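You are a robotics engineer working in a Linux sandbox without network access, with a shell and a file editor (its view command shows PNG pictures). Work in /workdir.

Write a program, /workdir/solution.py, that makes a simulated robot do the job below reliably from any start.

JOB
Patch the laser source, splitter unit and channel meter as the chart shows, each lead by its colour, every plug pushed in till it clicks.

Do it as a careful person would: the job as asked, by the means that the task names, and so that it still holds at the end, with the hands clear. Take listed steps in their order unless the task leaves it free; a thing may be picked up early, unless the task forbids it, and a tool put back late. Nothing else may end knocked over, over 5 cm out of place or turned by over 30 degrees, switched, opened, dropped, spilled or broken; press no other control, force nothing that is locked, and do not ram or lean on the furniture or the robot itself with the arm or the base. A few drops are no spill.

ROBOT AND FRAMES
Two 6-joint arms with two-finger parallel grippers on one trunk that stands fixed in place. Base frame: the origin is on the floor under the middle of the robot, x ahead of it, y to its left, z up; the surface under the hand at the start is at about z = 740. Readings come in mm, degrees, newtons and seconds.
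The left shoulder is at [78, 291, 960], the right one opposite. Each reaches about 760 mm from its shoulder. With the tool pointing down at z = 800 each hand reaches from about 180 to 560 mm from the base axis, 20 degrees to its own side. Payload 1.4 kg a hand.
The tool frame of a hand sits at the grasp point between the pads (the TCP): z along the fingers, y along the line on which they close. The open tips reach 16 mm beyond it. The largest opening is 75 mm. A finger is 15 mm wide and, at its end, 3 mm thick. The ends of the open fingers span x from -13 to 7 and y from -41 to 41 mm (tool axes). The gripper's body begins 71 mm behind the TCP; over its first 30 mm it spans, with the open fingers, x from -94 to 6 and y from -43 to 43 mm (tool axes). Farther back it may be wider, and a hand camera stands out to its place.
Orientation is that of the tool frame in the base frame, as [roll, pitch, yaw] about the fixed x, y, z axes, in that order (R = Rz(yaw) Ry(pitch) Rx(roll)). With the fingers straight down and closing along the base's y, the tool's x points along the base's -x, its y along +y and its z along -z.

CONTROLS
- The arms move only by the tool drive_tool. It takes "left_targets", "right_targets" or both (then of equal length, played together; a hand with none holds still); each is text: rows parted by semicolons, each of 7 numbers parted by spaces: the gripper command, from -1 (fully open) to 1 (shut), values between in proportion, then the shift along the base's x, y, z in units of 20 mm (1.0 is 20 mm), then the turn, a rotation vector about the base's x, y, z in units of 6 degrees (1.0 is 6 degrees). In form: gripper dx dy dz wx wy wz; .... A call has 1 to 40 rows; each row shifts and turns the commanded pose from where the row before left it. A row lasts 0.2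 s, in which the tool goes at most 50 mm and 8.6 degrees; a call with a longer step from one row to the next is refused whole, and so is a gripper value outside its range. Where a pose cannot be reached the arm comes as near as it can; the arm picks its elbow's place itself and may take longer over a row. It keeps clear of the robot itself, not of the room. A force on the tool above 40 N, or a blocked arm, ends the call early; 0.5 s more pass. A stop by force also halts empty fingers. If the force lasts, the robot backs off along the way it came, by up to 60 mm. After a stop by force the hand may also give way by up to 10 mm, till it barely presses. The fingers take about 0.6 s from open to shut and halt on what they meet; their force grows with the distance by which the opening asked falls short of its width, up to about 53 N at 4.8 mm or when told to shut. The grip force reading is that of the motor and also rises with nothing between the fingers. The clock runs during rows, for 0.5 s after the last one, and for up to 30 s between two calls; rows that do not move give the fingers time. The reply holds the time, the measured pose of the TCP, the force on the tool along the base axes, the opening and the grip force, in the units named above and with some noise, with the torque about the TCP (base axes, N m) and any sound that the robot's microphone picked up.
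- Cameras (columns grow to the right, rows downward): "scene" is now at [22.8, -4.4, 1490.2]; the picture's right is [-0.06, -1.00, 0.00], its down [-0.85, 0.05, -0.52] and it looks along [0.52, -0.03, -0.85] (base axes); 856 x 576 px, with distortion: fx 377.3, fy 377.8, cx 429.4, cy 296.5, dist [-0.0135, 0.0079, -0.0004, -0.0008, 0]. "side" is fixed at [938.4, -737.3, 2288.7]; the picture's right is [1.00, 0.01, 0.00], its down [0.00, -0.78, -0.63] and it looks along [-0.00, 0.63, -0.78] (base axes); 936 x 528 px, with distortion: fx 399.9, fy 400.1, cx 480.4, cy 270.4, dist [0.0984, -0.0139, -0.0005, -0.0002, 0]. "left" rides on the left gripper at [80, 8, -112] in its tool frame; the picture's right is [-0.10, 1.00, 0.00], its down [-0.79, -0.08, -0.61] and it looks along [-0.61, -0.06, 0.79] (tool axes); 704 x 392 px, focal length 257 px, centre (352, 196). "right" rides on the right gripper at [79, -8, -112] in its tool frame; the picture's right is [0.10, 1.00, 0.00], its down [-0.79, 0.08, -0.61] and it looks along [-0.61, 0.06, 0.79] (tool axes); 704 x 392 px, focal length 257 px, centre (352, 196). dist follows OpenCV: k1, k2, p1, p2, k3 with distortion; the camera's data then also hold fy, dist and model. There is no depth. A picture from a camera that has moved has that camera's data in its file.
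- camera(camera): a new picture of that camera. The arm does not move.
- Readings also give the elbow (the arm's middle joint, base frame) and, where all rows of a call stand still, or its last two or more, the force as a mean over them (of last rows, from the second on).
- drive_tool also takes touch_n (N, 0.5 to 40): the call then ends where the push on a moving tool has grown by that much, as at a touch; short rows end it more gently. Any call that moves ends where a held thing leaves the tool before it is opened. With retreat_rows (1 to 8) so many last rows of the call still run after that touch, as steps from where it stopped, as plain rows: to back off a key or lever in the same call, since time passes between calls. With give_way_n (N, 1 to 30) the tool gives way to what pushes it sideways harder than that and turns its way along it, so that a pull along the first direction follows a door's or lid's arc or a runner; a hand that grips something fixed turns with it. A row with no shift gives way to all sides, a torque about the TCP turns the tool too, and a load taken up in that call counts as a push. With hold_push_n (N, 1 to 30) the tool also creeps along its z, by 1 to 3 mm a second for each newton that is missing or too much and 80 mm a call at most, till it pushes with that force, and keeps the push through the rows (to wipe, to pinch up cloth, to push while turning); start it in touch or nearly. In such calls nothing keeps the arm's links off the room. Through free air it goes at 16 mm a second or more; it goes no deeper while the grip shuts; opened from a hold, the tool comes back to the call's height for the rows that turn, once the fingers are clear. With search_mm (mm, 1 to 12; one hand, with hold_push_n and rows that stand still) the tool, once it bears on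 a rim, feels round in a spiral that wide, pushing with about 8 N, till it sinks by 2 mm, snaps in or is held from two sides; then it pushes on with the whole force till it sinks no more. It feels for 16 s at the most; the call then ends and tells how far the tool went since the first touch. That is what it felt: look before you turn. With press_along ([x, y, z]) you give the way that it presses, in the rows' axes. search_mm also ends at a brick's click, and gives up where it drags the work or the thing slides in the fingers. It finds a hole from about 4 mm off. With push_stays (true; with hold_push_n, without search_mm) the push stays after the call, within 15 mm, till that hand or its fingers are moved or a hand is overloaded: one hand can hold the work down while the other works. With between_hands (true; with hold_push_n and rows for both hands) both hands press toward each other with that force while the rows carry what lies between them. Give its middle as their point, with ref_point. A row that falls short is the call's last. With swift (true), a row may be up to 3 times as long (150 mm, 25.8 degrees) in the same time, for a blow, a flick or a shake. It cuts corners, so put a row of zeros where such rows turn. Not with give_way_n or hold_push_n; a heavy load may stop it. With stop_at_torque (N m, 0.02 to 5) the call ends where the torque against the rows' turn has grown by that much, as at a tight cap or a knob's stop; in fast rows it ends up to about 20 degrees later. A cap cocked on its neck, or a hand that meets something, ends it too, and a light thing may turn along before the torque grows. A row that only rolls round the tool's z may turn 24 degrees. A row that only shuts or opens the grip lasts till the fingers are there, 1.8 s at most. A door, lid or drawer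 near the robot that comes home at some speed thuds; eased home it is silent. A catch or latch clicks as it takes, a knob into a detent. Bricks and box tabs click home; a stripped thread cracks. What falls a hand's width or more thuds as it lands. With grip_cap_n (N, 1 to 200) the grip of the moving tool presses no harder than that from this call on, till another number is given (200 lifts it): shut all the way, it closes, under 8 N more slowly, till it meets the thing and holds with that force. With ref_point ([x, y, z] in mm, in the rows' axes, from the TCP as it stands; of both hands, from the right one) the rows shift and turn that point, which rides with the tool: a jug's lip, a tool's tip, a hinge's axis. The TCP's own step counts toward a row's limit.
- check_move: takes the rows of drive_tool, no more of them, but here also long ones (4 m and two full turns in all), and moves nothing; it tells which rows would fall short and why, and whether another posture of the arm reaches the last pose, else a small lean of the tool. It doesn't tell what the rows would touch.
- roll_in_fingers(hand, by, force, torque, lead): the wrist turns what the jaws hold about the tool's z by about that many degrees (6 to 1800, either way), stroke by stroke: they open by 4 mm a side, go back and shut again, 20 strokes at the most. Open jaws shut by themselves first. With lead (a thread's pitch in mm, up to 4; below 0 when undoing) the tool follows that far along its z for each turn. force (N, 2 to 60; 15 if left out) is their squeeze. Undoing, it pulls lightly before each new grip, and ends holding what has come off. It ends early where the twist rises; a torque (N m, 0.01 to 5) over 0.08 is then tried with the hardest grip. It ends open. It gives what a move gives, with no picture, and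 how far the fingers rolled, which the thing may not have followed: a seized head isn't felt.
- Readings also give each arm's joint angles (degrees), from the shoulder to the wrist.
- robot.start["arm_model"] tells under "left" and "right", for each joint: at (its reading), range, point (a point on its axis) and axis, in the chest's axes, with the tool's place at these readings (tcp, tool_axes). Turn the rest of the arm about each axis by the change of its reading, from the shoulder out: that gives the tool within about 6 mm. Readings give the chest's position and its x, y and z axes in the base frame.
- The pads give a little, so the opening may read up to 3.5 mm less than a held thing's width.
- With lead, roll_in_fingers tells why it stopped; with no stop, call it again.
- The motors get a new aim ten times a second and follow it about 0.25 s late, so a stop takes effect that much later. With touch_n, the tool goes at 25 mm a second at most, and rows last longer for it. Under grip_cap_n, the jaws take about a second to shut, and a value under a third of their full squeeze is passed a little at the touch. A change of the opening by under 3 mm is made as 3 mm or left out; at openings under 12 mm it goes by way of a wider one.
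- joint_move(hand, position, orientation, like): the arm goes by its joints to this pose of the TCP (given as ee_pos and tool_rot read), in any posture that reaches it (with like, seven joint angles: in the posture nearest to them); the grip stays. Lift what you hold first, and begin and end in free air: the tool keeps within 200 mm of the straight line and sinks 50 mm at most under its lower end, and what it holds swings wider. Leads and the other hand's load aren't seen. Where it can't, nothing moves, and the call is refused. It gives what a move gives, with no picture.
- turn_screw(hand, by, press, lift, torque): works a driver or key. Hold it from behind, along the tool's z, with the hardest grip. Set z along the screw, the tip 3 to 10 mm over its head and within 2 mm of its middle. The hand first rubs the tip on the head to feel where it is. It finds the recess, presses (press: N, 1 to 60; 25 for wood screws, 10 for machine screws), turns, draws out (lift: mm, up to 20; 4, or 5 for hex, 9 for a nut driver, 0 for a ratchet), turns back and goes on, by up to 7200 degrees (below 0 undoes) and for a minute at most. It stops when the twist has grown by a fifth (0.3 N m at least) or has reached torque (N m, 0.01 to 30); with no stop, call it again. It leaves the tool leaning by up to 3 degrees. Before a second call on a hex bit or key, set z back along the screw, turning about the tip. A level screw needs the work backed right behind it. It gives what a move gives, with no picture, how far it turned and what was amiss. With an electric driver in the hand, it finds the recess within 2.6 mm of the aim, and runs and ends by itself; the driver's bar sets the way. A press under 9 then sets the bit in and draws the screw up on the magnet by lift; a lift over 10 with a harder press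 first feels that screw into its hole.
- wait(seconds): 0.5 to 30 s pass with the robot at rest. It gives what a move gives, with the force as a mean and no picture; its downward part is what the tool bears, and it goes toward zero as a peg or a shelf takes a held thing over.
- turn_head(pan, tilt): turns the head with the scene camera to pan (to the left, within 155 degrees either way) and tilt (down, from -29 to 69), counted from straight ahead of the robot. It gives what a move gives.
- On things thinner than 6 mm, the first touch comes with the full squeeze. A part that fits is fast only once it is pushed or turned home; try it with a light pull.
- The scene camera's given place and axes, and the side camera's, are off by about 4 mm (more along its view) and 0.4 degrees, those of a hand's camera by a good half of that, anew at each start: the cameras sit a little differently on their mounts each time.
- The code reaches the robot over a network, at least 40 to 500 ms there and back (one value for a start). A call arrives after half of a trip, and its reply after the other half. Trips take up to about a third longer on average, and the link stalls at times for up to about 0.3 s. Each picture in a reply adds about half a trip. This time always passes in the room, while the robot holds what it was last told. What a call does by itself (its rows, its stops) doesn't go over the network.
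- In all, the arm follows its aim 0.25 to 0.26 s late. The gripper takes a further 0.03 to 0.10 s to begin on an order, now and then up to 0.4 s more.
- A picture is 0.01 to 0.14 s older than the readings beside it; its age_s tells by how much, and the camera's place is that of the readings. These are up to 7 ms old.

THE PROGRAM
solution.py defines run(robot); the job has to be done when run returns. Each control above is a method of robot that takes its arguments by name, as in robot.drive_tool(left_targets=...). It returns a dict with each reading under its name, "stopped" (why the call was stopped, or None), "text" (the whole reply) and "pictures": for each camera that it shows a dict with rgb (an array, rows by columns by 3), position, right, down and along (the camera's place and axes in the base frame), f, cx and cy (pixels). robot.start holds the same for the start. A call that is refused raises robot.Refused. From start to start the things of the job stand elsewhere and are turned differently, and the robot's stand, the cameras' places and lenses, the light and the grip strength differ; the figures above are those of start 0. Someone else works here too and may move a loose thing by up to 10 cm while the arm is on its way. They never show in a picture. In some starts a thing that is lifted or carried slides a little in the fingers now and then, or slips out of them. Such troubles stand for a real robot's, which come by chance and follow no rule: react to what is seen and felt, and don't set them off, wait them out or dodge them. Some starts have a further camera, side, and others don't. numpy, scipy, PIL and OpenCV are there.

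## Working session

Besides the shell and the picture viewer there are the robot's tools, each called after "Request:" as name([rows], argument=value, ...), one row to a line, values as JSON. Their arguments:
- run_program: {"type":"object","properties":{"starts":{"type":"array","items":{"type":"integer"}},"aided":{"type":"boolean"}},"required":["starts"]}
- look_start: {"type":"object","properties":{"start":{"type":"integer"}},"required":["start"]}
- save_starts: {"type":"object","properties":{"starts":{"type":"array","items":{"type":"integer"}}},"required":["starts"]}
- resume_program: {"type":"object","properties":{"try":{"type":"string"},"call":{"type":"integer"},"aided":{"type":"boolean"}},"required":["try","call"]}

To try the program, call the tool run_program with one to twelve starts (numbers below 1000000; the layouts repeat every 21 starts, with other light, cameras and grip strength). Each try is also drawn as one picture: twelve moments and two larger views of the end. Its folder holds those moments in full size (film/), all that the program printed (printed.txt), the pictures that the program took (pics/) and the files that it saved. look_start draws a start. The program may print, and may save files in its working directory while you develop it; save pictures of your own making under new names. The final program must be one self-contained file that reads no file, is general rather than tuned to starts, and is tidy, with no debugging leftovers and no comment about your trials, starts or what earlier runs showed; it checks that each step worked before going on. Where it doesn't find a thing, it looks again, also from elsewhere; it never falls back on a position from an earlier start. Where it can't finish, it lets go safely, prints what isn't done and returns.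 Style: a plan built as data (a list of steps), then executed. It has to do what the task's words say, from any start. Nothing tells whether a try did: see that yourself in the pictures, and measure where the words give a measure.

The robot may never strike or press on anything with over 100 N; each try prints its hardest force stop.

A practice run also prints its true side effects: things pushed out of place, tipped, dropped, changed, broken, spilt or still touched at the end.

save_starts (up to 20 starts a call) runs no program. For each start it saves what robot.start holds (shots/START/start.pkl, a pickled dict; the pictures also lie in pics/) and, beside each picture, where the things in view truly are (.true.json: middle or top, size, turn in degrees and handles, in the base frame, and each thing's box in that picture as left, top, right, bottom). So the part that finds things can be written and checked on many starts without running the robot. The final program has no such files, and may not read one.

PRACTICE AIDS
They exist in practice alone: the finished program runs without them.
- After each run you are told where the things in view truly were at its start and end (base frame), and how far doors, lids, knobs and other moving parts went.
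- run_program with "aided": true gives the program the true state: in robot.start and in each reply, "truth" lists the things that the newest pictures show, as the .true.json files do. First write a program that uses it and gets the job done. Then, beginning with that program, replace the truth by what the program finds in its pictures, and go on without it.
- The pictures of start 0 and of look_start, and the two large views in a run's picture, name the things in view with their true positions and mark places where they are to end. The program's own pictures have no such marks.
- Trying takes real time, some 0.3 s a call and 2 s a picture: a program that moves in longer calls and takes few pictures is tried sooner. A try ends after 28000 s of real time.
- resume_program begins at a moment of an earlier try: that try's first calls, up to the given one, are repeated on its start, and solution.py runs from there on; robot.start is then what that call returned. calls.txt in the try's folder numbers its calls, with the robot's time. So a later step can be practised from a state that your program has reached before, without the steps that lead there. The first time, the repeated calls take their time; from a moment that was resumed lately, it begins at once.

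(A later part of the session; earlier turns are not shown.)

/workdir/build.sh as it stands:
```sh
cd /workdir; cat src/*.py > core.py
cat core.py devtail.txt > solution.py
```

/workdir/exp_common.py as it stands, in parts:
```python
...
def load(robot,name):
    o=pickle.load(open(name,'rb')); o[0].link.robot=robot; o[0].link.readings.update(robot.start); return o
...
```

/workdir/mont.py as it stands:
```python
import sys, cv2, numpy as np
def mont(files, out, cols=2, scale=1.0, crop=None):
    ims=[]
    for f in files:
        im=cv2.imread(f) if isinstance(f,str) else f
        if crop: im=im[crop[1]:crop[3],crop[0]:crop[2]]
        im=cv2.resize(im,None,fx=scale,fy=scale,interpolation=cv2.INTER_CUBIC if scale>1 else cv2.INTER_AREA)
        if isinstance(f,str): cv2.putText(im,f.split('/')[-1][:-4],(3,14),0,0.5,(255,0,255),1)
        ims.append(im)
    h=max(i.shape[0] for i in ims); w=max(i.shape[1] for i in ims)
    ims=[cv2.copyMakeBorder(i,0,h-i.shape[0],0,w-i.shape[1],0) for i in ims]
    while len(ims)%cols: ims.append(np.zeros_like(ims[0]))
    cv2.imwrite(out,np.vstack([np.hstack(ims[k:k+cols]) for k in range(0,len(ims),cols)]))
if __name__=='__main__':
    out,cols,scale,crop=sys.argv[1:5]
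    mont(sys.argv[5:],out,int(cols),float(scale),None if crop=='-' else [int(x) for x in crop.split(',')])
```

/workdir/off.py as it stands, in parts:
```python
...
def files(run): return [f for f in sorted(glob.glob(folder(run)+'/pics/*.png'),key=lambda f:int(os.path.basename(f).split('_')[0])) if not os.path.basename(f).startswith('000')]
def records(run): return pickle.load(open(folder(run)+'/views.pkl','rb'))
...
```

```bash
cd /workdir && cat src/d_bench.py src/e_grip.py
```

```text
# ---------------------------------------------------------------- learning an arm's errors

# Places of the TCP (y toward the arm's own side, from the middle of its stretch), yaw and tilt.
CALIBRATION_POSES = [((-130, 70, 140), 0, 38), ((-90, 140, 110), 0, 35), ((-70, 60, 75), 0, 35),
                     ((-90, 0, 110), 0, 35), ((-150, 60, 110), -40, 25), ((-150, 10, 110), 40, 25),
                     ((-200, 50, 130), 0, 20)]


def find_panel(hand, guess):
    """Look along the bench until the row of ports shows, and take a first fix from it."""
    for x, y, z in ((-160, 60, 170), (-160, 180, 170), (-160, -60, 170), (-120, 120, 150), (-200, 0, 200)):
        hand.calibration = Calibration(hand.chain, hand.mount, guess)
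        tool = pose((x, hand.side * y - 0.5 * guess[1], z), tool_axes(0, 38))
        if hand.solve(tool) is None:
            continue
        hand.go(tool)
        view = hand.look()
        sightings = find_port_row(view)
        if sightings:
            kept = fit_camera(view, sightings, *hand.calibration.expect(view.joints))
            if len(kept) >= 14:
                hand.calibration.learn(view, kept, rounds=4)
                return
    raise Trouble(f"the {hand.name} camera does not find the row of ports")


def learn_fingertips(hand, views):
    """Tie the camera's seat to the open fingers, whose tips show in all its pictures."""
    lights = [view.rgb.max(2) for view in views]
    lights += [np.max(lights, axis=0)] * 3
    view = views[0].without_pixels()
    view.camera = hand.calibration.seat()
    sightings = []
    for point in (FINGERTIP, FINGERTIP * [1, -1, 1]):
        pixels = [pixel for pixel in (fingertip_pixel(view, light, point) for light in lights) if pixel is not None]
        if not pixels:
            raise Trouble(f"the {hand.name} camera does not show the fingertips")
        sightings += point_sightings(point, np.median(pixels, axis=0), 0.7)
    hand.calibration.finger_sightings = (view, np.array(sightings))
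    hand.calibration.refit(2)


def calibrate(hand, guess):
    """Learn an arm's errors, its camera's colour cast and the look of the labels."""
    find_panel(hand, guess)
    middle = np.clip(hand.calibration.shoulder_place()[1] - hand.side * 270, -220, 100)
    views = []
    for (x, y, z), yaw, tilt in CALIBRATION_POSES:
        tool = pose((x, middle + hand.side * y, z), tool_axes(hand.side * yaw, tilt))
        if hand.solve(tool) is not None:
            hand.go(tool)
            views.append(hand.look())
            hand.calibration.refit(1)
    views = [view for view in views if view.placed]
    if len(views) < 4:
        raise Trouble(f"the {hand.name} camera shows the ports from too few places")
    learn_fingertips(hand, views)
    for view in views:
        view.camera, covariance = hand.calibration.expect(view.joints)
        if hand.panel.locate(view, covariance) is not None:
            hand.panel.collect_labels(view)
    hand.panel.settle_labels()
    bench = np.vstack([view.rgb[10:60, 200:500].reshape(-1, 3) for view in views])
    hand.white = np.median(bench, axis=0)


# ---------------------------------------------------------------- the chart

def read_chart(view):
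    """The colour of each port, from the ten lines that leave the chart's row of ports."""
    face, pixels = view.flatten(view.rgb, (340, -50, 140), -EY, -turn("y", 25) @ EZ, (640, 220), 1.0)
    face = cv2.blur(face, (1, 5))
    paper = cv2.medianBlur(np.clip(face, 1, 255).astype(np.uint8), 15).astype(np.float32) + 1
    stripes = tints(100 * face / paper, np.ones(3))
    strongest = np.max(list(stripes.values()), axis=0) * view.holds(pixels)
    peaks = (strongest > 14) & (strongest == cv2.dilate(strongest, np.ones((1, 15))))
    names = np.array(list(stripes))[np.argmax(list(stripes.values()), axis=0)]
    readings = Counter()
    for row_names, row_peaks in zip(names, peaks):
        columns = np.nonzero(row_peaks)[0]
        for first in range(len(columns) - len(PORTS) + 1):
            lines = columns[first:first + len(PORTS)]
            gaps = np.diff(lines) / np.median(np.diff(lines))
            spaced = np.all(gaps[[0, 5]] > 1.4) and np.all(np.abs(np.delete(gaps, [0, 5]) - 1) < 0.25)
            if spaced and set(Counter(row_names[lines]).values()) == {2}:
                readings[tuple(map(str, row_names[lines]))] += 1
    for colours, votes in readings.most_common(1):
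        if votes >= 4 and votes > 0.7 * sum(readings.values()):
            return dict(zip(PORTS, colours))
    return None


# ---------------------------------------------------------------- the bench

class Bench:
    """What lies on the bench, as last seen: the loose plugs, and a map of the leads' colours."""
    CORNER = np.array([-400.0, -700.0])
    SHAPE = (520, 1400)
    UNSEEN, BARE = -1, 0
    NUMBERS = {colour: number for number, colour in enumerate(HUES, 1)}

    def __init__(self, panel):
        self.panel = panel
        self.sighted = {colour: [] for colour in HUES}
        self.map = np.full(self.SHAPE, self.UNSEEN, np.int8)
        cells = np.moveaxis(np.indices(self.SHAPE), 0, -1) + self.CORNER
        self.points = np.dstack([cells, np.full(self.SHAPE, 2.0)])

    def boxes(self):
        """What stands up from the bench: the units, their ports and the plugs in them."""
        return UNITS + [[(-48, PORTS[name] - 6, -50), (0, PORTS[name] + 6, PORT_Z + 5)] for name in self.panel.filled]

    def update(self, view):
        """Take in the leads and the loose plugs that this view shows, and give those plugs."""
        pixels = view.project(self.points).astype(np.float32)
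        marks = np.zeros(view.grey.shape, np.int16)
        for colour, number in self.NUMBERS.items():
            marks[coloured(view, colour)] = number
        marks[view.hidden] = self.UNSEEN
        seen = cv2.remap(marks, pixels[..., 0], pixels[..., 1], cv2.INTER_NEAREST, borderValue=self.UNSEEN)
        near = np.linalg.norm(self.points - view.camera[:3, 3], axis=-1) < min(480, 2.2 * view.camera[2, 3])
        fresh = near & (seen != self.UNSEEN)
        self.map[fresh] = seen[fresh]
        found = {colour: lying_plugs(view, colour, self.boxes()) for colour in HUES}
        for colour, plugs in found.items():
            self.sighted[colour] = plugs + [old for old in self.sighted[colour] if not self.gone(colour, old)
                                            and all(apart(old, plug) > 30 for plug in plugs)]
        return found

    def gone(self, colour, plug):
        marks = self.marks_at(place(plug, corners(np.arange(-40, 1), np.arange(-14, 15), (0,))))
        return np.mean(marks == self.UNSEEN) < 0.2 and np.mean(marks == self.NUMBERS[colour]) < 0.05

    def count_loose(self, colour):
        return 2 - list(self.panel.filled.values()).count(colour)

    def loose(self, colour):
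        return self.sighted[colour][:self.count_loose(colour)]

    def forget(self, colour, plug):
        self.sighted[colour] = [other for other in self.sighted[colour] if apart(other, plug) > 30]

    def cells(self, points):
        cells = np.clip(np.round(points[..., :2] - self.CORNER).astype(int), 0, np.array(self.SHAPE) - 1)
        return cells[..., 0], cells[..., 1]

    def marks_at(self, points):
        return self.map[self.cells(points)]

    def foreign_at(self, colour, points):
        marks = self.marks_at(points)
        return (marks > self.BARE) & (marks != self.NUMBERS[colour])

    def clearance_at(self, colour, points):
        """How far these points lie from other leads, from this one's other plug and from what has not been seen."""
        free = (self.map == self.BARE) | (self.map == self.NUMBERS[colour])
        for plug in self.loose(colour):
            free[self.cells(place(plug, corners(np.arange(-70, 1), (-5, 5), (0,))))] = False
        return cv2.distanceTransform(free.astype(np.uint8), cv2.DIST_L2, 5)[self.cells(points)]


# ---------------------------------------------------------------- ways to take a plug

# The hand's tilt along the plug, its turn off the plug's heading (the pads turn the plug as they shut),
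# its lean to the side, and the place along the plug.
Grip = namedtuple("Grip", "tilt skew lean along")
BODY, BOOT = -22.5, -41.0
PAD = np.array([-2.0, 0.0, 8.0])
PLUGGING_GRIPS = [Grip(tilt, skew, 0, BODY) for tilt, skew in product((35, 30, 40, 25), (0, -12, 12, -24, 24))]
MOVING_GRIPS = [Grip(*choice) for choice in product((20, 5), (0, -20, 20, 180, 160, -160), (0, -10, 10, -20, 20, -30, 30),
                                                    (BODY, -14, BOOT))]
TRAVEL_Z = 130.0
HOVER_Z = 105.0
CARRY_Z = 100.0
LEAD_LENGTH = 400.0


def grip_gape(grip):
    return round((15 if grip.along == BOOT else 20) + 18 * abs(np.sin(np.radians(grip.skew))))


HAND_POINTS = {gape: hand_points(gape) for gape in {grip_gape(grip) for grip in PLUGGING_GRIPS + MOVING_GRIPS}}


def grip_frame(plug, grip):
    """The frame on the plug's axis, midway between the pads."""
    middle = place(plug, [grip.along, 0, 0]) * [1, 1, 0] + LYING_Z * EZ
    return pose(middle, turn("z", heading(plug) + grip.skew) @ turn("x", grip.lean))


def fingertip_height(tool, gape):
    return place(tool, np.vstack(finger_parts(gape)[:2]))[:, 2].min()


def grip_pose(plug, grip):
    """The tool's pose with the open fingers on the bench on both sides of the plug."""
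    frame, axes = grip_frame(plug, grip), tool_axes(0, grip.tilt)
    tool = frame @ pose(-axes @ PAD * EX, axes)
    tool[:3, 3] -= frame[:3, 2] * fingertip_height(tool, grip_gape(grip)) / frame[2, 2]
    return tool


def hover_pose(hand, plug, grip):
    """A pose over the plug, turned as for this grip, from which the camera looks down on it."""
    for height, tilt in product((HOVER_Z, HOVER_Z - 10), (8, 20, grip.tilt)):
        frame = pose(place(plug, PLUG_MIDDLE) * [1, 1, 0], turn("z", heading(plug) + grip.skew))
        tool = frame @ pose((-1.5 * (tilt - 8), 0, height), tool_axes(0, tilt))
        if hand.solve(tool) is not None:
            return tool
    return None


def raised(tool, height):
    return moved(tool, [0, 0, height, 0, 0, 0])


def held_pose(plug, tool, grip):
    """Where the plug will lie in the tool frame once the pads have turned it."""
    lying = np.linalg.inv(tool) @ plug
    ahead = tool[:3, :3].T @ turn("z", heading(plug)) @ EX * [1, 0, 1]
    ahead, side = ahead / np.linalg.norm(ahead), np.sign(lying[1, 1]) * EY
    middle = place(lying, [grip.along, 0, 0]) * [1, 0, 1]
    return pose(middle, np.transpose([ahead, side, np.cross(ahead, side)])) @ pose(-grip.along * EX)


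def plain_hold(tilt):
    """The plug in the tool frame after a square grip at this tilt."""
    plug, grip = pose(LYING_Z * EZ), Grip(tilt, 0, 0, BODY)
    return held_pose(plug, grip_pose(plug, grip), grip)


def port_hold(tilt):
    """The plug in the tool frame after a grip off the bench, with the pads' middle on its axis."""
    axes = tool_axes(0, tilt)
    return np.linalg.inv(pose(BODY * EX - axes @ PAD, axes))


def at_port(port, held, x, height=0.0):
    """The tool's pose with the held plug in line with a port and its nose at x."""
    return pose(port_point(port) + [x, 0, height]) @ np.linalg.inv(held)


def reaches_port(hand, port, held):
    """Whether the hand can bring the held plug to the port, with some bend left in the elbow to push."""
    joints = [hand.solve(at_port(port, held, *spot)) for spot in ((16, 0), (-14, 0), (-14, 45))]
    return all(angles is not None and angles[2] > 30 for angles in joints)


def reaches_down(hand, tool):
    return all(hand.solve(raised(tool, height)) is not None for height in (-8, 55))


def has_room(bench, tool, gape, margin):
    points = place(tool, HAND_POINTS[gape])
    near = (points[:, 0] > -48 - margin) & (points[:, 2] < TOP_Z + margin)
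    return not inside(points[near], bench.boxes(), margin).any()


def grip_cost(bench, colour, plug, grip, margin):
    """How awkward a grip is, mostly for other leads under the fingers; endless if the hand has no room."""
    gape = grip_gape(grip)
    if not has_room(bench, grip_pose(plug, grip), gape, margin):
        return np.inf
    under = corners(np.arange(-11, 12), np.arange(-gape / 2 - 4, gape / 2 + 4.1), (0,))
    foreign = np.sum(bench.foreign_at(colour, place(grip_frame(plug, grip), under)))
    skew = abs(np.sin(np.radians(grip.skew)))
    thin = (1 + abs(grip.lean) / 5) * (grip.along == BOOT)
    return foreign / 10 + 5 * skew + abs(grip.lean) / 10 + abs(grip.tilt - 34) / 15 + (grip.along != BODY) + thin
```

```bash
cd /workdir && cat src/f_work.py
```

```text
# ---------------------------------------------------------------- taking, laying down and plugging in

RIM_X = -1.6
SEATED_X = 8.75
HELD_SPREADS = (0.2, 0.5, 3, 1, 8, 1)
IN_PORT_SPREADS = (6, 0.7, 0.7, 1, 1.5, 1.5)
LOOSE_GAPE = 22.0


def find_near(bench, hand, colour, plug):
    """Look down, and give the pose of the plug that was seen here; it may have been moved meanwhile."""
    view = hand.look()
    others = [other for other in bench.loose(colour) if apart(other, plug) > 30]
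    found = [seen for seen in bench.update(view)[colour] if all(apart(seen, other) > 25 for other in others)]
    found.sort(key=lambda seen: apart(seen, plug))
    if found and apart(found[0], plug) < 30:
        return found[0]
    fitted, share = fit_plug(view, colour, plug, LYING_SPREADS, (10, 6, 3, 2))
    LOG('  find_near', [round(apart(f, plug)) for f in found], share, apart(fitted, plug))
    bench.forget(colour, plug)
    if share > 0.45 or found:
        plug = fitted if share > 0.45 else found[0]
        bench.forget(colour, plug)
        bench.sighted[colour].insert(0, plug)
        return plug
    raise Trouble(f"the {colour} plug is not where it was")


def straddle(hand, colour, plug, grip):
    """Set the open fingers on the bench on both sides of the plug; give the plug's pose and the tool's."""
    hand.gape = grip_gape(grip)
    hand.go(raised(grip_pose(plug, grip), 55))
    hand.go(raised(grip_pose(plug, grip), 28), speed=20.0)
    plug, share = fit_plug(hand.look(), colour, plug, (2.5, 5, 1, 3, 3, 8), (14, 8, 3, 2))
    LOG('  low', share, plug[:3, 3])
    if share < 0.4:
        raise Trouble(f"the {colour} plug is not under the fingers")
    for _ in range(3):
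        hand.settle(raised(grip_pose(plug, grip), 13), 1.2)
        hand.touch_down(13)
        view = hand.look()
        plug, share = fit_plug(view, colour, plug, (1.3, 4, 0.8, 2, 2, 6), (8, 4, 2, 2))
        miss = grip_frame(plug, grip)[:3, :3].T @ gap(grip_pose(plug, grip), view.tool)[:3]
        LOG('  touch', 'share', share, 'miss', miss, plug[:3, 3], view.placed, TRUTH(colour, plug))
        if share < 0.4:
            break
        if -3.5 < miss[0] < 2.5 and abs(miss[1]) < 4.5 and miss[2] < 4:
            return plug, view.tool
        hand.nudge([0, 0, 25, 0, 0, 0], speed=10.0)
    raise Trouble(f"the fingers do not come down beside the {colour} plug")


def shut_on(hand, colour, least, most):
    hand.set_gape(SHUT)
    width = hand.read("opening")
    LOG('  opening', width)
    if not least < width < most:
        hand.set_gape(LOOSE_GAPE)
        raise Trouble(f"the grip on the {colour} plug is {width:.1f} mm wide")
    return width


class Hold:
    """A plug in the fingers: its pose in the tool frame, how it first showed there, and the hand's lean on the bench."""

    def __init__(self, hand, colour, held, lean=0.0):
        self.hand, self.colour, self.pose, self.lean = hand, colour, held, lean
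        self.first_sight = None

    def resting(self, plug):
        """The tool's pose that lays the plug down here."""
        return plug @ pose(rotation=turn("x", self.lean)) @ np.linalg.inv(self.pose)

    def check(self):
        """Look at the plug, and follow it if it has slid a little since the first look."""
        view = self.hand.look()
        plug, share = fit_plug(view, self.colour, view.tool @ self.pose, HELD_SPREADS, (10, 6, 3, 2))
        sight = gap(np.eye(4), np.linalg.inv(view.tool @ self.pose) @ plug)
        LOG('  hold', round(share, 2), sight[[1, 2, 4]], self.hand.read("opening"), TRUTH(self.colour, view.tool @ self.pose))
        self.first_sight = np.clip(sight, -1, 1) if self.first_sight is None else self.first_sight
        rise, pitch = (sight - self.first_sight)[[2, 4]]
        if self.hand.read("opening") < 2 or share < 0.3 or abs(rise) > 5 or abs(pitch) > 14:
            raise Trouble(f"the {self.colour} plug has slipped in the fingers")
        if abs(rise) > 1.3:
            self.pose = self.pose @ pose(rise * EZ, turn("y", pitch if abs(pitch) > 5 else 0))

    def slide(self, distance):
        """Move the pose along the camera's line of sight, which a picture tells only roughly."""
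        sight = self.pose[:3, 3] - self.hand.calibration.seat()[:3, 3]
        self.pose = pose(sight / (sight @ self.pose[:3, 0]) * distance) @ self.pose

    def nose(self, port):
        """Where the nose stands from the port's mouth, by the readings."""
        return (self.hand.tool() @ self.pose)[:3, 3] - port_point(port)

    def nose_seen(self, port):
        """The same by a picture, which holds under load too."""
        view = self.hand.look(loaded=True)
        if not view.placed:
            raise Trouble(f"the marks round port {port} do not show")
        return (view.tool @ self.pose)[:3, 3] - port_point(port)


def lay_down(hold, plug, height):
    """Carry the plug at this height to its place, and let go of it on the bench."""
    hand, tool = hold.hand, hold.resting(plug)
    hand.go(raised(tool, height), speed=20.0)
    hand.go(raised(tool, 12), speed=15.0)
    hand.touch_down(12)
    hand.nudge([0, 0, 3, 0, 0, 0])
    hand.set_gape(LOOSE_GAPE)


def approach(hold, port, height):
    """Creep up to the port till the nose is just within its mouth, or on its rim."""
    hand = hold.hand

    def step_to(x):
        hand.nudge(gap(hand.tool(), at_port(port, hold.pose, x, height)) * [1, 0.5, 0.5, 0.5, 0.5, 0.5])

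    step_to(-8.5)
    for x in (-6, -4.5, -4, -4):
        step_to(x)
        hand.look()
        if x > -5 and np.abs(hold.nose(port) - height * EZ)[1:].max() < 0.8:
            break
    LOG('   near', hold.nose(port))
    for x in (-2.7, -1.3, 0):
        step_to(x)


def enter(hold, port):
    """Bring the nose into the port's mouth: there it yields to a growing push, which on the rim it does not."""
    hand, heights = hold.hand, [0.2, 0.2, 1.9, -1.5, 0.2]
    for _ in range(7):
        hand.settle(at_port(port, hold.pose, -12), 1.5)
        hold.check()
        approach(hold, port, heights[0])
        base, noses = hand.aim, []
        for force in (3.0, 8.5):
            hand.drive([hand.bent(base, force * EX, port_point(port))], speed=6.0)
            noses.append(hold.nose_seen(port))
        first, second = noses
        LOG('  enter', heights[0], first, second, TRUTH(hold.colour, pose(port_point(port))))
        hand.drive([base], speed=10.0)
        in_line = np.abs(second - first)[1:].max() < 1.5 and np.abs(second[1:]).max() < 5
        if in_line and second[0] > max(first[0] + 0.6, -1):
            return
        hand.nudge([-14, 0, 0, 0, 0, 0], speed=5.0)
        if hold.nose(port)[0] > second[0] - 3:
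            LOG('  stuck', hold.nose(port))
            return
        if in_line and abs(second[0] - RIM_X) > 1:
            hold.slide(np.clip(RIM_X - second[0], -6, 6))
        elif np.abs(first - heights[0] * EZ)[1:].max() < 1.1:
            heights.pop(0)
        if not heights:
            break
    raise Trouble(f"the {hold.colour} plug does not find the mouth of port {port}")


def press_home(hold, port, forces):
    """Push in ever firmer strokes till the latch clicks, then once more; tell whether it clicked."""
    hand, clicks = hold.hand, hold.hand.link.clicks
    base = hand.solve(at_port(port, hold.pose, SEATED_X + 1))
    if base is None:
        return False

    def stroke(force):
        try:
            hand.drive([hand.bent(base, force * EX, port_point(port)), base], speed=18.0)
        except Trouble as trouble:
            LOG('   ', str(trouble)[:150])
        LOG('  stroke', force, hold.nose(port), hand.link.clicks - clicks, TRUTH(hold.colour, pose(port_point(port))))

    for force in forces:
        stroke(force)
        if hand.link.clicks > clicks:
            stroke(force)
            return True
        if hand.read("opening") < 2 or hold.nose(port)[0] > SEATED_X + 6:
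            break
    return False


def depth_in_port(view, colour, port):
    """How deep a plug of this colour sits in the port, or None if none shows there."""
    fits = [fit_plug(view, colour, pose(port_point(port) + x * EX), IN_PORT_SPREADS, (4, 3, 2)) for x in (SEATED_X, 3)]
    plug, share = max(fits, key=lambda fit: fit[1])
    LOG('  depth', port, round(share, 2), plug[:3, 3] - port_point(port), view.placed, TRUTH(colour, pose(port_point(port))))
    return plug[0, 3] if share > 0.4 else None


def mouth_shows(view, port):
    point = port_point(port)
    blur = 0.2 + 0.8 * np.linalg.norm(point - view.camera[:3, 3]) / view.focal
    return match_patch(view, point, mouth_template(PATCH_STEP, blur), 3, 0.8) is not None


def take_in_port(hand, colour, port, depth, tilt):
    """Grip a plug that sits in a port."""
    held = port_hold(tilt)
    hand.gape = LOOSE_GAPE
    hand.go(at_port(port, held, depth - 10, 50))
    hand.go(at_port(port, held, depth - 3, 18), speed=15.0)
    for x, height in ((depth - 2, 0), (depth, 0)):
        hand.look()
        hand.settle(at_port(port, held, x, height), 1.2)
    plug = np.linalg.inv(hand.look().tool) @ pose(port_point(port) + depth * EX)
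    LOG('  regrip', gap(held, plug))
    shut_on(hand, colour, 8.5, 11.8)
    held[[0, 2], 3] = plug[[0, 2], 3]
    return Hold(hand, colour, held)
```

```bash
cd /workdir && cat src/g_job.py; cat t_replay.py off.py lg.sh
```

```text
# ---------------------------------------------------------------- the job

# Places of the TCP for a look at the bench (y toward the arm's own side), and the hand's yaw that way.
SURVEYS = [[((-90, 220, 170), 0), ((-230, 220, 170), 0)],
           [((-60, 100, 120), 0), ((-160, 60, 120), 0), ((-60, 220, 120), 0), ((-160, 200, 120), 0),
            ((-200, 330, 150), 40), ((-110, 340, 130), 0), ((-100, 120, 120), -50), ((-100, 180, 120), 50)]]
PORT_GROUPS = (("OUT", "IN"), ("1", "2", "3", "4"), ("A", "B", "C", "D"))
STROKES = (12, 17, 22, 27, 32)
FIRM_STROKES = (24, 31, 38)
ROUNDS = 4
Choice = namedtuple("Choice", "cost hand grip")


def off_path(point, path):
    """How far a point lies from a line with corners, seen from above."""
    points = np.vstack([np.linspace(start, end, 40) for start, end in zip(path, path[1:])])
    return np.linalg.norm((points - point)[:, :2], axis=1).min()


class Job:
    """The steps of the job, and what they have found out so far."""

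    def __init__(self, robot):
        self.link, self.panel = Link(robot), Panel()
        self.bench = Bench(self.panel)
        self.hands = {name: Hand(self.link, name, self.panel) for name in HANDS}
        self.panel_guess = PANEL_GUESS
        self.chart = {}
        self.home = set()
        self.busy = self.hold = self.flat_width = None

    def use(self, hand):
        """Give this hand the bench to itself."""
        for other in self.hands.values():
            if other is not hand and self.busy in (None, other):
                other.park()
        self.busy = hand
        return hand

    def hands_for(self, port):
        """Both hands, the one nearer to this port first."""
        return sorted(self.hands.values(), key=lambda hand: abs(hand.calibration.shoulder_place()[1] - PORTS[port]))

    # Looking

    def calibrate(self, name):
        hand = self.use(self.hands[name])
        calibrate(hand, self.panel_guess)
        self.panel_guess = hand.chain.points[0] - hand.calibration.shoulder_place()
        LOG('cal', name, self.panel_guess, len(hand.calibration.views), list(self.panel.labels))

    def read_chart(self):
        hand = self.busy
        for camera in ((-40, -40, 260), (-20, -100, 230), (-80, 20, 280), (-60, -160, 260)):
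            tool = hand.pose_to_see(np.array(camera, float), (340, -50, 150), 105)
            if hand.solve(tool) is not None:
                hand.go(tool)
                self.chart = read_chart(hand.look())
                if self.chart:
                    return
        raise Trouble("the chart cannot be read")

    def look_from(self, hand, tool, gape=OPEN):
        self.use(hand).rise(min(TRAVEL_Z, tool[2, 3]))
        hand.gape = gape
        hand.go(tool)

    def survey(self, colours):
        """Look over the bench, from more and more places, till the loose plugs of these colours are known."""
        for places in SURVEYS:
            for hand in sorted(self.hands.values(), key=lambda hand: hand is not self.busy):
                for (x, y, z), yaw in places:
                    if all(len(self.bench.loose(colour)) == self.bench.count_loose(colour) for colour in colours):
                        return
                    tool = pose((x, hand.side * y - 50, z), tool_axes(hand.side * yaw, 0))
                    if hand.solve(tool) is not None:
                        self.look_from(hand, tool)
                        self.bench.update(hand.look())

    def view_ports(self, hand, ports, steep=True):
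        """A picture of these ports, from above or from the front."""
        middle = np.mean([port_point(port) for port in ports], axis=0)
        for back, height in ((95, 125), (110, 115), (125, 130)) if steep else ((170, 100), (150, 110)):
            tool = hand.pose_to_see(middle + [-back, 0, height], middle - 20 * EX, 130)
            tool[2, 3] = max(tool[2, 3], HOVER_Z)
            if hand.solve(tool) is not None:
                self.look_from(hand, tool)
                view = hand.look()
                self.bench.update(view)
                return view
        raise Trouble(f"the {hand.name} hand cannot look at the ports")

    def inspect(self, ports):
        """See what sits in these ports, and how deep."""
        unclear = list(ports)
        for steep in (True, False):
            view = self.view_ports(self.hands_for(ports[len(ports) // 2])[0], unclear, steep)
            for port in list(unclear):
                depth = depth_in_port(view, self.chart[port], port)
                if depth is not None:
                    self.panel.filled[port] = self.chart[port]
                    if steep and depth < SEATED_X - 2:
                        self.home.discard(port)
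                elif mouth_shows(view, port):
                    self.panel.filled.pop(port, None)
                    self.home.discard(port)
                else:
                    continue
                unclear.remove(port)
            if not unclear:
                break

    # Planning

    def choose(self, colour, plug, grips, port=None, shunned=(), margin=4):
        """The least awkward way to take this plug; with a port, a way in which it can then go into that."""
        costs = {grip: grip_cost(self.bench, colour, plug, grip, margin) + 3 * shunned.count(grip) for grip in grips}
        choices = [Choice(cost + 0.3 * (hand is not self.busy), hand, grip)
                   for grip, cost in costs.items() for hand in self.hands.values() if cost < np.inf]
        suits = {}
        for cost, hand, grip in sorted(choices, key=lambda choice: choice.cost):
            if (hand, grip.tilt) not in suits:
                suits[hand, grip.tilt] = port is None or reaches_port(hand, port, plain_hold(grip.tilt))
            if (suits[hand, grip.tilt] and reaches_down(hand, grip_pose(plug, grip))
                    and hover_pose(hand, plug, grip) is not None):
                return Choice(cost, hand, grip)
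        return Choice(np.inf, None, None)

    def decide(self, colour, plug, port, shunned):
        """A grip that suits the port if there is a fair one, else one to move the plug to a better place."""
        direct = self.choose(colour, plug, PLUGGING_GRIPS, port, shunned)
        if direct.cost < 4.5:
            return direct
        for margin in (4, 1):
            indirect = self.choose(colour, plug, PLUGGING_GRIPS + MOVING_GRIPS, None, shunned, margin)
            if indirect.hand is not None:
                return direct if direct.cost < indirect.cost + 2 else indirect
        raise Trouble(f"no hand can take the {colour} plug where it lies")

    def pair_up(self, colour):
        """Each empty port of this colour with the loose plug that suits it better."""
        ports = [port for port in PORTS if self.chart[port] == colour and port not in self.panel.filled]

        def effort(pairs):
            return sum(min(self.choose(colour, plug, PLUGGING_GRIPS, port).cost, 6) + abs(plug[1, 3] - PORTS[port]) / 60
                       for port, plug in pairs)

        plugs = self.bench.loose(colour)
        return min((list(zip(order, plugs)) for order in (ports, ports[::-1])), key=effort)

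    def plan(self):
        """The steps that are still to do. A plug goes in before those whose leads would come to hang over it."""
        pairs = {port: plug for colour in HUES for port, plug in self.pair_up(colour)}
        ends = {port: place(pairs[port], BOOT_END) if port in pairs else port_point(port) - 110 * EX for port in PORTS}
        steps = [("press", port) for port in self.panel.filled if port not in self.home]

        def harm(port):
            partner = next(other for other in PORTS if other != port and self.chart[other] == self.chart[port])
            path = [port_point(port), port_point(port) - 110 * EX, ends[partner]]
            near = [(place(plug, PLUG_MIDDLE), other) for other, plug in pairs.items() if other not in (port, partner)]
            covering = sum(np.clip(1.4 - off_path(middle, path) / 30, 0, 1) for middle, _ in near)
            crowding = sum(2 * (middle[0] > -90 and abs(middle[1] - PORTS[port]) < 170) for middle, _ in near)
            x, y = pairs[port][:2, 3]
            return covering + crowding + np.hypot(x, 2 * max(abs(y + 50) - 230, 0)) / 150

        while pairs:
            port = min(pairs, key=harm)
            steps += [("patch", port, pairs.pop(port)), ("press", port)]
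            ends[port] = port_point(port) - 110 * EX
        return steps + [("inspect", ports) for ports in PORT_GROUPS]

    def free_spot(self, port):
        """A bare place near by to lay the held plug, from which it can be taken straight to its port."""
        hold, colour = self.hold, self.hold.colour
        here = hold.hand.tool() @ hold.pose
        grid = np.array([(x, y, LYING_Z, 0, 0, heading(here) + yaw) for x, y, yaw in product(
            range(-200, -44, 13), range(-380, 241, 16), (0, -20, 20, -45, 45, -75, 75))])
        plugs = poses(grid) @ pose(-PLUG_MIDDLE)
        along = (plugs @ np.array([(x, 0, 0, 1) for x in (-3, -22, -40, -60)]).T)[:, :3].swapaxes(1, 2)
        clutter = np.maximum([10, 20, 10, 5] - self.bench.clearance_at(colour, along), 0).sum(1)
        shift = along[:, -1, :2] - place(here, BOOT_END)[:2]
        anchors = [port_point(name) + BOOT_END for name, other in self.panel.filled.items() if other == colour]
        ends = anchors + [place(plug, BOOT_END) for plug in self.bench.loose(colour)] + [place(here, BOOT_END)]
        stretch = np.maximum(np.linalg.norm(along[:, -1] - ends[0], axis=1) - LEAD_LENGTH + 30, 0)
        costs = (clutter / 3 + np.linalg.norm(shift, axis=1) / 80 + np.maximum(-shift @ here[:2, 0], 0) / 60
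                 + np.abs(wrapped(grid[:, 5] - heading(here))) / 45 + stretch / (1 if anchors else 40))
        takers = [hand for hand in self.hands.values() if reaches_port(hand, port, plain_hold(30))]
        for plug in plugs[np.argsort(costs)[:1500]]:
            tools = [grip_pose(plug, Grip(30, skew, 0, BODY)) for skew in (-9, 9)]
            if (all(has_room(self.bench, tool, 20, 8) for tool in tools + [hold.resting(plug)])
                    and any(all(reaches_down(hand, tool) for tool in tools) for hand in takers)
                    and reaches_down(hold.hand, hold.resting(plug))):
                return plug
        raise Trouble(f"there is no free place for the {colour} plug")

    # Working

    def hover(self, colour, port, near, shunned):
        """Bring a hand over the loose plug of this colour that lies nearest; give its pose and the way to take it."""
        for _ in range(4):
            self.survey([colour])
            if not self.bench.loose(colour):
                raise Trouble(f"no loose {colour} plug shows")
            plug = min(self.bench.loose(colour), key=lambda plug: apart(plug, near))
            first = self.decide(colour, plug, port, shunned)
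            self.look_from(first.hand, hover_pose(first.hand, plug, first.grip), 45)
            near = find_near(self.bench, first.hand, colour, plug)
            choice = self.decide(colour, near, port, shunned)
            LOG(' fetch', colour, port, near[:3, 3], round(heading(near)), choice.hand.name, choice.grip, round(choice.cost, 1), TRUTH(colour, near))
            if choice.hand is first.hand and apart(near, plug) < 40 and abs(choice.grip.skew - first.grip.skew) < 60:
                break
        else:
            self.look_from(choice.hand, hover_pose(choice.hand, near, choice.grip), 45)
        return near, choice.grip

    def pick_up(self, colour, plug, grip):
        hand = self.busy
        plug, tool = straddle(hand, colour, plug, grip)
        width = shut_on(hand, colour, *((2.5, 8) if grip.along == BOOT else (7.5, 11.8)))
        if grip in PLUGGING_GRIPS:
            self.flat_width = self.flat_width or width
            if width < self.flat_width - 0.7:
                hand.set_gape(LOOSE_GAPE)
                raise Trouble(f"the {colour} plug lies on its side")
        self.bench.forget(colour, plug)
        self.hold = Hold(hand, colour, held_pose(plug, tool, grip), grip.lean * np.sign(np.cos(np.radians(grip.skew))))
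        ahead = place(plug, corners(np.arange(grip.along + 8, 1), np.arange(-8, 9), (0,)))
        if np.sum(self.bench.foreign_at(colour, ahead)) > 15:
            LOG('  draw back')
            hand.nudge([*(plug[:2, 0] * grip.along), 6, 0, 0, 0], speed=8.0)

    def put_down(self, port):
        """Lay the held plug at a better place, and give that."""
        hand, hold = self.busy, self.hold
        spot = self.free_spot(port)
        near = apart(spot, hand.tool() @ hold.pose) < 90
        LOG('  move to', spot[:3, 3], heading(spot))
        hand.rise(40 if near else CARRY_Z, speed=12.0)
        lay_down(hold, spot, max(hand.tool()[2, 3] - hold.resting(spot)[2, 3], 25) if near else 55)
        self.bench.sighted[hold.colour].insert(0, spot)
        self.hold = None
        hand.rise(70, speed=15.0)
        return spot

    def plug_in(self, port):
        hand, hold = self.busy, self.hold
        hand.rise(50, speed=12.0)
        hold.check()
        hand.rise(CARRY_Z)
        way = [at_port(port, hold.pose, *spot) for spot in ((-70, 50), (-14, 45))]
        hand.go(*[tool for tool in way if hand.solve(tool) is not None], speed=25.0)
        hand.go(at_port(port, hold.pose, -14), speed=15.0)
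        enter(hold, port)
        self.panel.filled[port] = hold.colour
        self.push_home(port, STROKES)

    def push_home(self, port, forces):
        hold, self.hold = self.hold, None
        if press_home(hold, port, forces):
            self.home.add(port)
        LOG('  pressed', port, port in self.home, hold.nose(port), TRUTH(hold.colour, pose(port_point(port))))
        self.let_go()

    def let_go(self):
        self.hold = None
        self.busy.set_gape(LOOSE_GAPE)
        self.busy.rise(HOVER_Z, speed=12.0)

    def recover(self, port, trouble):
        """Free the hand after a step that did not work, laying down what it holds; give that place."""
        print(f"port {port}: {trouble}")
        LOG('TROUBLE', port, trouble)
        hand = self.busy
        if self.hold and hand.read("opening") > 2:
            try:
                if self.hold.nose(port)[0] > -20 and abs(self.hold.nose(port)[2]) < 20:
                    hand.nudge([-25, 0, 0, 0, 0, 0], speed=8.0)
                    hand.rise(CARRY_Z)
                return self.put_down(port)
            except Trouble as second:
                print(f"port {port}: {second}")
                LOG('TROUBLE2', port, second)
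        self.let_go()
        return None

    def patch(self, port, near):
        """Put a plug of the chart's colour, the one that lay near here, into this port."""
        colour, shunned = self.chart[port], []
        for _ in range(4):
            if port in self.panel.filled:
                return
            try:
                near, grip = self.hover(colour, port, near, shunned)
                shunned.append(grip)
                self.pick_up(colour, near, grip)
                shunned.pop()
                if grip in PLUGGING_GRIPS and reaches_port(self.busy, port, self.hold.pose):
                    self.plug_in(port)
                else:
                    near = self.put_down(port)
            except Trouble as trouble:
                spot = self.recover(port, trouble)
                near = near if spot is None else spot

    def press(self, port):
        """Take a plug that is in its port but has not clicked by a flatter grip, which can push harder."""
        if port in self.home or port not in self.panel.filled:
            return
        ways = [(hand, tilt) for tilt in (50, 42, 35) for hand in self.hands_for(port)
                if reaches_port(hand, port, port_hold(tilt))]
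        for hand, tilt in ways[:2]:
            try:
                depth = depth_in_port(self.view_ports(hand, [port]), self.chart[port], port)
                if depth is None:
                    self.inspect([port])
                if port in self.panel.filled:
                    self.hold = take_in_port(hand, self.chart[port], port, 5 if depth is None else depth, tilt)
                    self.push_home(port, FIRM_STROKES)
            except Trouble as trouble:
                self.hold = None
                self.recover(port, trouble)
            if port in self.home or port not in self.panel.filled:
                return

    def park(self):
        self.busy.rise(TRAVEL_Z)
        self.busy.gape = OPEN
        self.busy.park()

    def execute(self, plan):
        for name, *arguments in plan:
            getattr(self, name)(*arguments)


def run(robot):
    job = Job(robot)
    try:
        job.execute([("calibrate", "left"), ("read_chart",), ("calibrate", "right")])
        for _ in range(2):
            job.survey(HUES)
            plan = job.plan()
            LOG(' '.join(f'{step[1]}({step[2][0, 3]:.0f},{step[2][1, 3]:.0f})' for step in plan if len(step) > 2))
            job.execute(plan)
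            if len(job.home) == len(PORTS):
                break
        job.park()
    finally:
        SAVE(job)
# replay views of a run through lying_plugs, compare with truth
from off import *
import time
run=sys.argv[1]; O=np.array([float(x) for x in sys.argv[2].split(',')]); R=records(run)
panel=Panel(); B=Bench(panel)
for n,r in enumerate(R,1):
    if r['white'] is None or r['camera'][2,3]<140 or not r['truth']: continue
    v=view(run,n,R); panel.filled=r['filled']
    T=r['truth']; T=T.get('things',[]) if isinstance(T,dict) else T
    out=[]
    for c in HUES:
        f=lying_plugs(v,c,B.boxes())
        tr=[np.array(t['centre'])-O for t in T if t['name']==c+' test plug' and t['centre'][2]<765]
        for p in f:
            d=min([np.linalg.norm(place(p,[-26.5,0,0])-t) for t in tr],default=999)
            if d>10: out.append(f'FALSE {c} {p[:2,3].round()} d{d:.0f}')
        for t in tr:
            px=v.project(t+np.array([[0,0,0],[28,0,0],[-28,0,0],[0,28,0],[0,-28,0]]))
            if v.shows(px).all() and np.linalg.norm(t-v.camera[:3,3])<330 and not any(np.linalg.norm(place(p,[-26.5,0,0])-t)<10 for p in f): out.append(f'miss {c} {t[:3].round()}')
    if out: print(n,'; '.join(out))
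import pickle,json,glob,os,sys
from core import *
import core
core.LOG=core.TRUTH=lambda *a:None
from mont import mont
np.set_printoptions(precision=2,suppress=True,linewidth=200)
def pic(fn):
    p=json.load(open(fn[:-4]+'.json')); p['rgb']=cv2.imread(fn)[:,:,::-1].copy(); return p
def folder(run): return glob.glob(f'/workdir/runs/{run}*')[0] if not os.path.isdir(run) else run
def files(run): return [f for f in sorted(glob.glob(folder(run)+'/pics/*.png'),key=lambda f:int(os.path.basename(f).split('_')[0])) if not os.path.basename(f).startswith('000')]
def records(run): return pickle.load(open(folder(run)+'/views.pkl','rb'))
def view(run,n,R=None):
    r=(R or records(run))[n-1]; v=View(pic(files(run)[n-1]),r['camera'],r['joints']); v.tool=r['tool']; v.placed=r['placed']; v.rec=r
    if r['white'] is not None: v.tints=tints(v.rgb,r['white'])
    parts=[place(v.tool,p) for p in finger_parts(r['opening'])]
    v.hidden=cv2.dilate(draw_parts(v,parts,v.grey.shape),np.ones((9,9)))>0
    return v
def truth_plugs(n,O):
    seen={}
    for f in glob.glob(f'shots/{n}/pics/*.true.json'):
        for t in json.load(open(f))['things']:
            if t['name'].endswith('test plug'): seen[tuple(t['centre'])]=(t['name'].split()[0],pose(np.array(t['centre'])-O+turn('z',t['yaw']+90)@[26.55,0,0],turn('z',t['yaw']+90)))
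    return list(seen.values())
def show(run,ns,cols=2,scale=1.0,crop=None,out='v/a.png'):
    F=files(run); ims=[]
    for n in ns:
        im=cv2.imread(F[n-1])
        if crop: im=im[crop[1]:crop[3],crop[0]:crop[2]]
        im=cv2.resize(im[::-1,::-1],None,fx=scale,fy=scale,interpolation=cv2.INTER_CUBIC if scale>1 else cv2.INTER_AREA)
        cv2.putText(im,f'p{n}',(3,16),0,0.6,(255,0,255),2); ims.append(im)
    mont(ims,out,cols)
if __name__=='__main__':
    a=sys.argv
    show(a[1],[int(x) for x in a[2].split(',')],int(a[3]) if len(a)>3 else 2,float(a[4]) if len(a)>4 else 1,[int(x) for x in a[5].split(',')] if len(a)>5 else None)
# compact log
grep -v "opening 10\.[2-4]\|stroke .*\] 0 \|was blocked\| cal " runs/$1/dev.txt | cut -c1-${2:-175} | sed 's/Grip(tilt=/G(/; s/ skew=//; s/ lean=//; s/ along=//; s/   */ /g'
```

```bash
cd /workdir && sh build.sh && python3 t_replay.py 028_start0 505.8,75.1,740 | cut -c1-260 | head -60; python3 - <<'E'
from off import *
R=records('028_start0')
for n in (21,22,23,28,29,30,143,144,145,161,162,163,165,166,168,169,174,175):
    r=R[n-1]; print(n,r['hand'],r['placed'],r['camera'][:3,3].round(), r['camera'][:3,2].round(2), r['opening'])
E
```

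```text
22 FALSE red [-161. -396.] d32; FALSE yellow [-161. -305.] d22; miss yellow [-156. -300.    5.]; FALSE blue [-131. -218.] d15; miss blue [-125. -205.    5.]
28 miss orange [ -24. -196.    5.]; miss yellow [-156. -300.    5.]; miss green [ -81. -190.    5.]; miss blue [-125. -205.    5.]
29 FALSE red [-176.   70.] d48; FALSE orange [-69. 283.] d56; miss orange [-120.  252.    5.]; FALSE yellow [-92. 178.] d53; FALSE yellow [-92. 168.] d55; miss yellow [-146.  156.    5.]; FALSE green [ 77. 295.] d79; miss green [ -7. 260.   5.]; FALSE blue [-1
30 FALSE blue [-179.  555.] d311
31 FALSE blue [-181.  546.] d299; FALSE blue [-245.  649.] d384; FALSE blue [-217.  541.] d303
41 FALSE blue [-183.  569.] d333; FALSE blue [-123.  578.] d328
45 FALSE blue [-253.  463.] d233; FALSE blue [-314.  455.] d239
51 FALSE blue [-159.  504.] d259; FALSE blue [-253.  483.] d262; FALSE blue [-320.  481.] d268
56 FALSE blue [-300.  428.] d206; FALSE blue [-313.  426.] d213
61 FALSE blue [-180.  483.] d247; FALSE blue [-234.  496.] d247; FALSE blue [-303.  492.] d268
110 FALSE blue [-337.  489.] d336; FALSE blue [-168.  510.] d330; FALSE blue [-252.  489.] d327
114 FALSE blue [-255.  482.] d322; FALSE blue [-141.  511.] d331
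116 FALSE blue [-85. 513.] d346
144 FALSE red [-153. -365.] d63; FALSE green [ -10. -252.] d78; miss blue [-123. -205.    5.]
162 FALSE red [-157.   52.] d65; FALSE blue [-121.  196.] d68; FALSE blue [-124.  190.] d66
166 FALSE red [-161.   53.] d60; FALSE blue [-126.  196.] d63
169 miss orange [ -38. -186.    6.]; FALSE green [ -10. -255.] d79; miss green [ -80. -189.    5.]; miss blue [-123. -205.    5.]
175 miss orange [ -38. -186.    6.]; FALSE green [  -6. -261.] d87; miss green [ -80. -189.    5.]; miss blue [-123. -205.    5.]
176 FALSE blue [-253.  496.] d326; FALSE blue [-340.  491.] d337; FALSE blue [-149.  509.] d332
230 FALSE blue [-253.  388.] d304
241 miss orange [ -38. -186.    6.]
247 FALSE blue [-122. -218.] d15; miss blue [-123. -205.    5.]
251 miss blue [-123. -205.    5.]
259 FALSE blue [-121. -221.] d11; miss blue [-123. -205.    5.]
290 miss orange [ -38. -186.    6.]
21 left True [-305.  222.  277.] [ 0.61 -0.06 -0.79] 75.0
22 left False [-49. -68. 174.] [ 0.15 -0.94 -0.32] 40.0
23 left True [-167.  223.  279.] [ 0.61 -0.06 -0.79] 75.0
28 left False [-56. -69. 168.] [ 0.15 -0.9  -0.42] 40.0
29 left False [-172.  225.  276.] [ 0.6  -0.06 -0.8 ] 75.0
30 left False [-39. 130. 174.] [-0.14  0.94 -0.31] 40.0
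143 left True [-145.   80.   98.] [ 0.95 -0.06 -0.31] 10.2
144 left False [-43. -63. 169.] [-0.3  -0.9  -0.32] 40.2
145 right False [-196. -214.  172.] [ 0.31 -0.91 -0.28] 40.0
161 left False [-54. -59. 122.] [ 0.09 -0.91 -0.39] 40.2
162 left False [-173.  222.  275.] [ 0.6  -0.06 -0.8 ] 75.0
163 left True [-309.  223.  278.] [ 0.61 -0.06 -0.79] 75.0
165 left False [-57. -63. 120.] [ 0.1  -0.92 -0.39] 40.0
166 left False [-176.  220.  278.] [ 0.6  -0.06 -0.8 ] 75.0
168 right True [-166. -231.  284.] [ 0.64  0.06 -0.77] 75.0
169 left False [-59. -62. 150.] [ 0.12 -0.91 -0.39] 40.0
174 right True [-166. -230.  285.] [ 0.63  0.06 -0.77] 75.0
175 left False [-62. -60. 149.] [ 0.11 -0.92 -0.39] 40.0
```

```bash
cd /workdir && python3 off.py 028_start0 22,23,28,29 2 1; python3 - <<'E'
from off import *
R=records('028_start0'); F=files('028_start0')
for n in (22,23,28,29,144,162,169):
    p=json.load(open(F[n-1][:-4]+'.json')); print(n,os.path.basename(F[n-1]),R[n-1]['joints'],{k:v for k,v in p.items() if k in('position','along','age_s')})
E
grep -n "" runs/028_start0/calls.txt | sed -n 55,80p | cut -c1-200
```

```text
22 056_left.png [ 42.94  62.14  40.33  48.43  77.25 -41.35] {'position': [477.2, 13.2, 920.8], 'along': [0.0936, -0.9212, -0.3778], 'age_s': 0.041}
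23 060_left.png [ 1.99 34.41 75.93 74.1  91.06 -3.39] {'position': [348.1, 307.2, 1031.0], 'along': [0.537, -0.0996, -0.8377], 'age_s': 0.043}
28 087_left.png [ 44.01  71.14  24.54  61.09  80.3  -41.22] {'position': [470.7, 11.4, 917.0], 'along': [0.081, -0.8757, -0.4759], 'age_s': 0.051}
29 092_left.png [ 1.82 33.87 77.99 73.47 91.17 -3.96] {'position': [344.2, 309.7, 1028.4], 'along': [0.5274, -0.1015, -0.8435], 'age_s': 0.037}
144 564_left.png [ 42.18  71.88  19.47  76.24  60.4  -62.28] {'position': [483.0, 14.5, 910.6], 'along': [-0.3644, -0.8635, -0.3485], 'age_s': 0.035}
162 639_left.png [ 2.05 33.57 78.87 72.81 90.91 -3.33] {'position': [341.7, 306.8, 1026.1], 'along': [0.5209, -0.1015, -0.8476], 'age_s': 0.026}
169 660_left.png [ 42.03  76.35  17.09  66.14  73.22 -38.18] {'position': [466.4, 20.1, 893.1], 'along': [0.0452, -0.8945, -0.4448], 'age_s': 0.046}
55:55 76.1 s camera
56:56 77.8 s drive_tool
57:57 78.5 s drive_tool
58:58 79.3 s drive_tool
59:59 80.1 s drive_tool
60:60 81.5 s drive_tool
61:61 81.6 s camera
62:62 82.7 s drive_tool
63:63 83.7 s drive_tool
64:64 84.5 s drive_tool
65:65 85.2 s drive_tool
66:66 86.0 s drive_tool
67:67 87.4 s drive_tool
68:68 87.5 s camera
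69:69 89.0 s drive_tool
70:70 91.6 s drive_tool
71:71 92.5 s drive_tool
72:72 93.8 s drive_tool
73:73 93.9 s camera
74:74 95.9 s drive_tool
75:75 96.7 s drive_tool
76:76 100.1 s drive_tool
77:77 100.2 s camera
78:78 104.7 s drive_tool
79:79 104.7 s camera
80:80 106.4 s drive_tool
```

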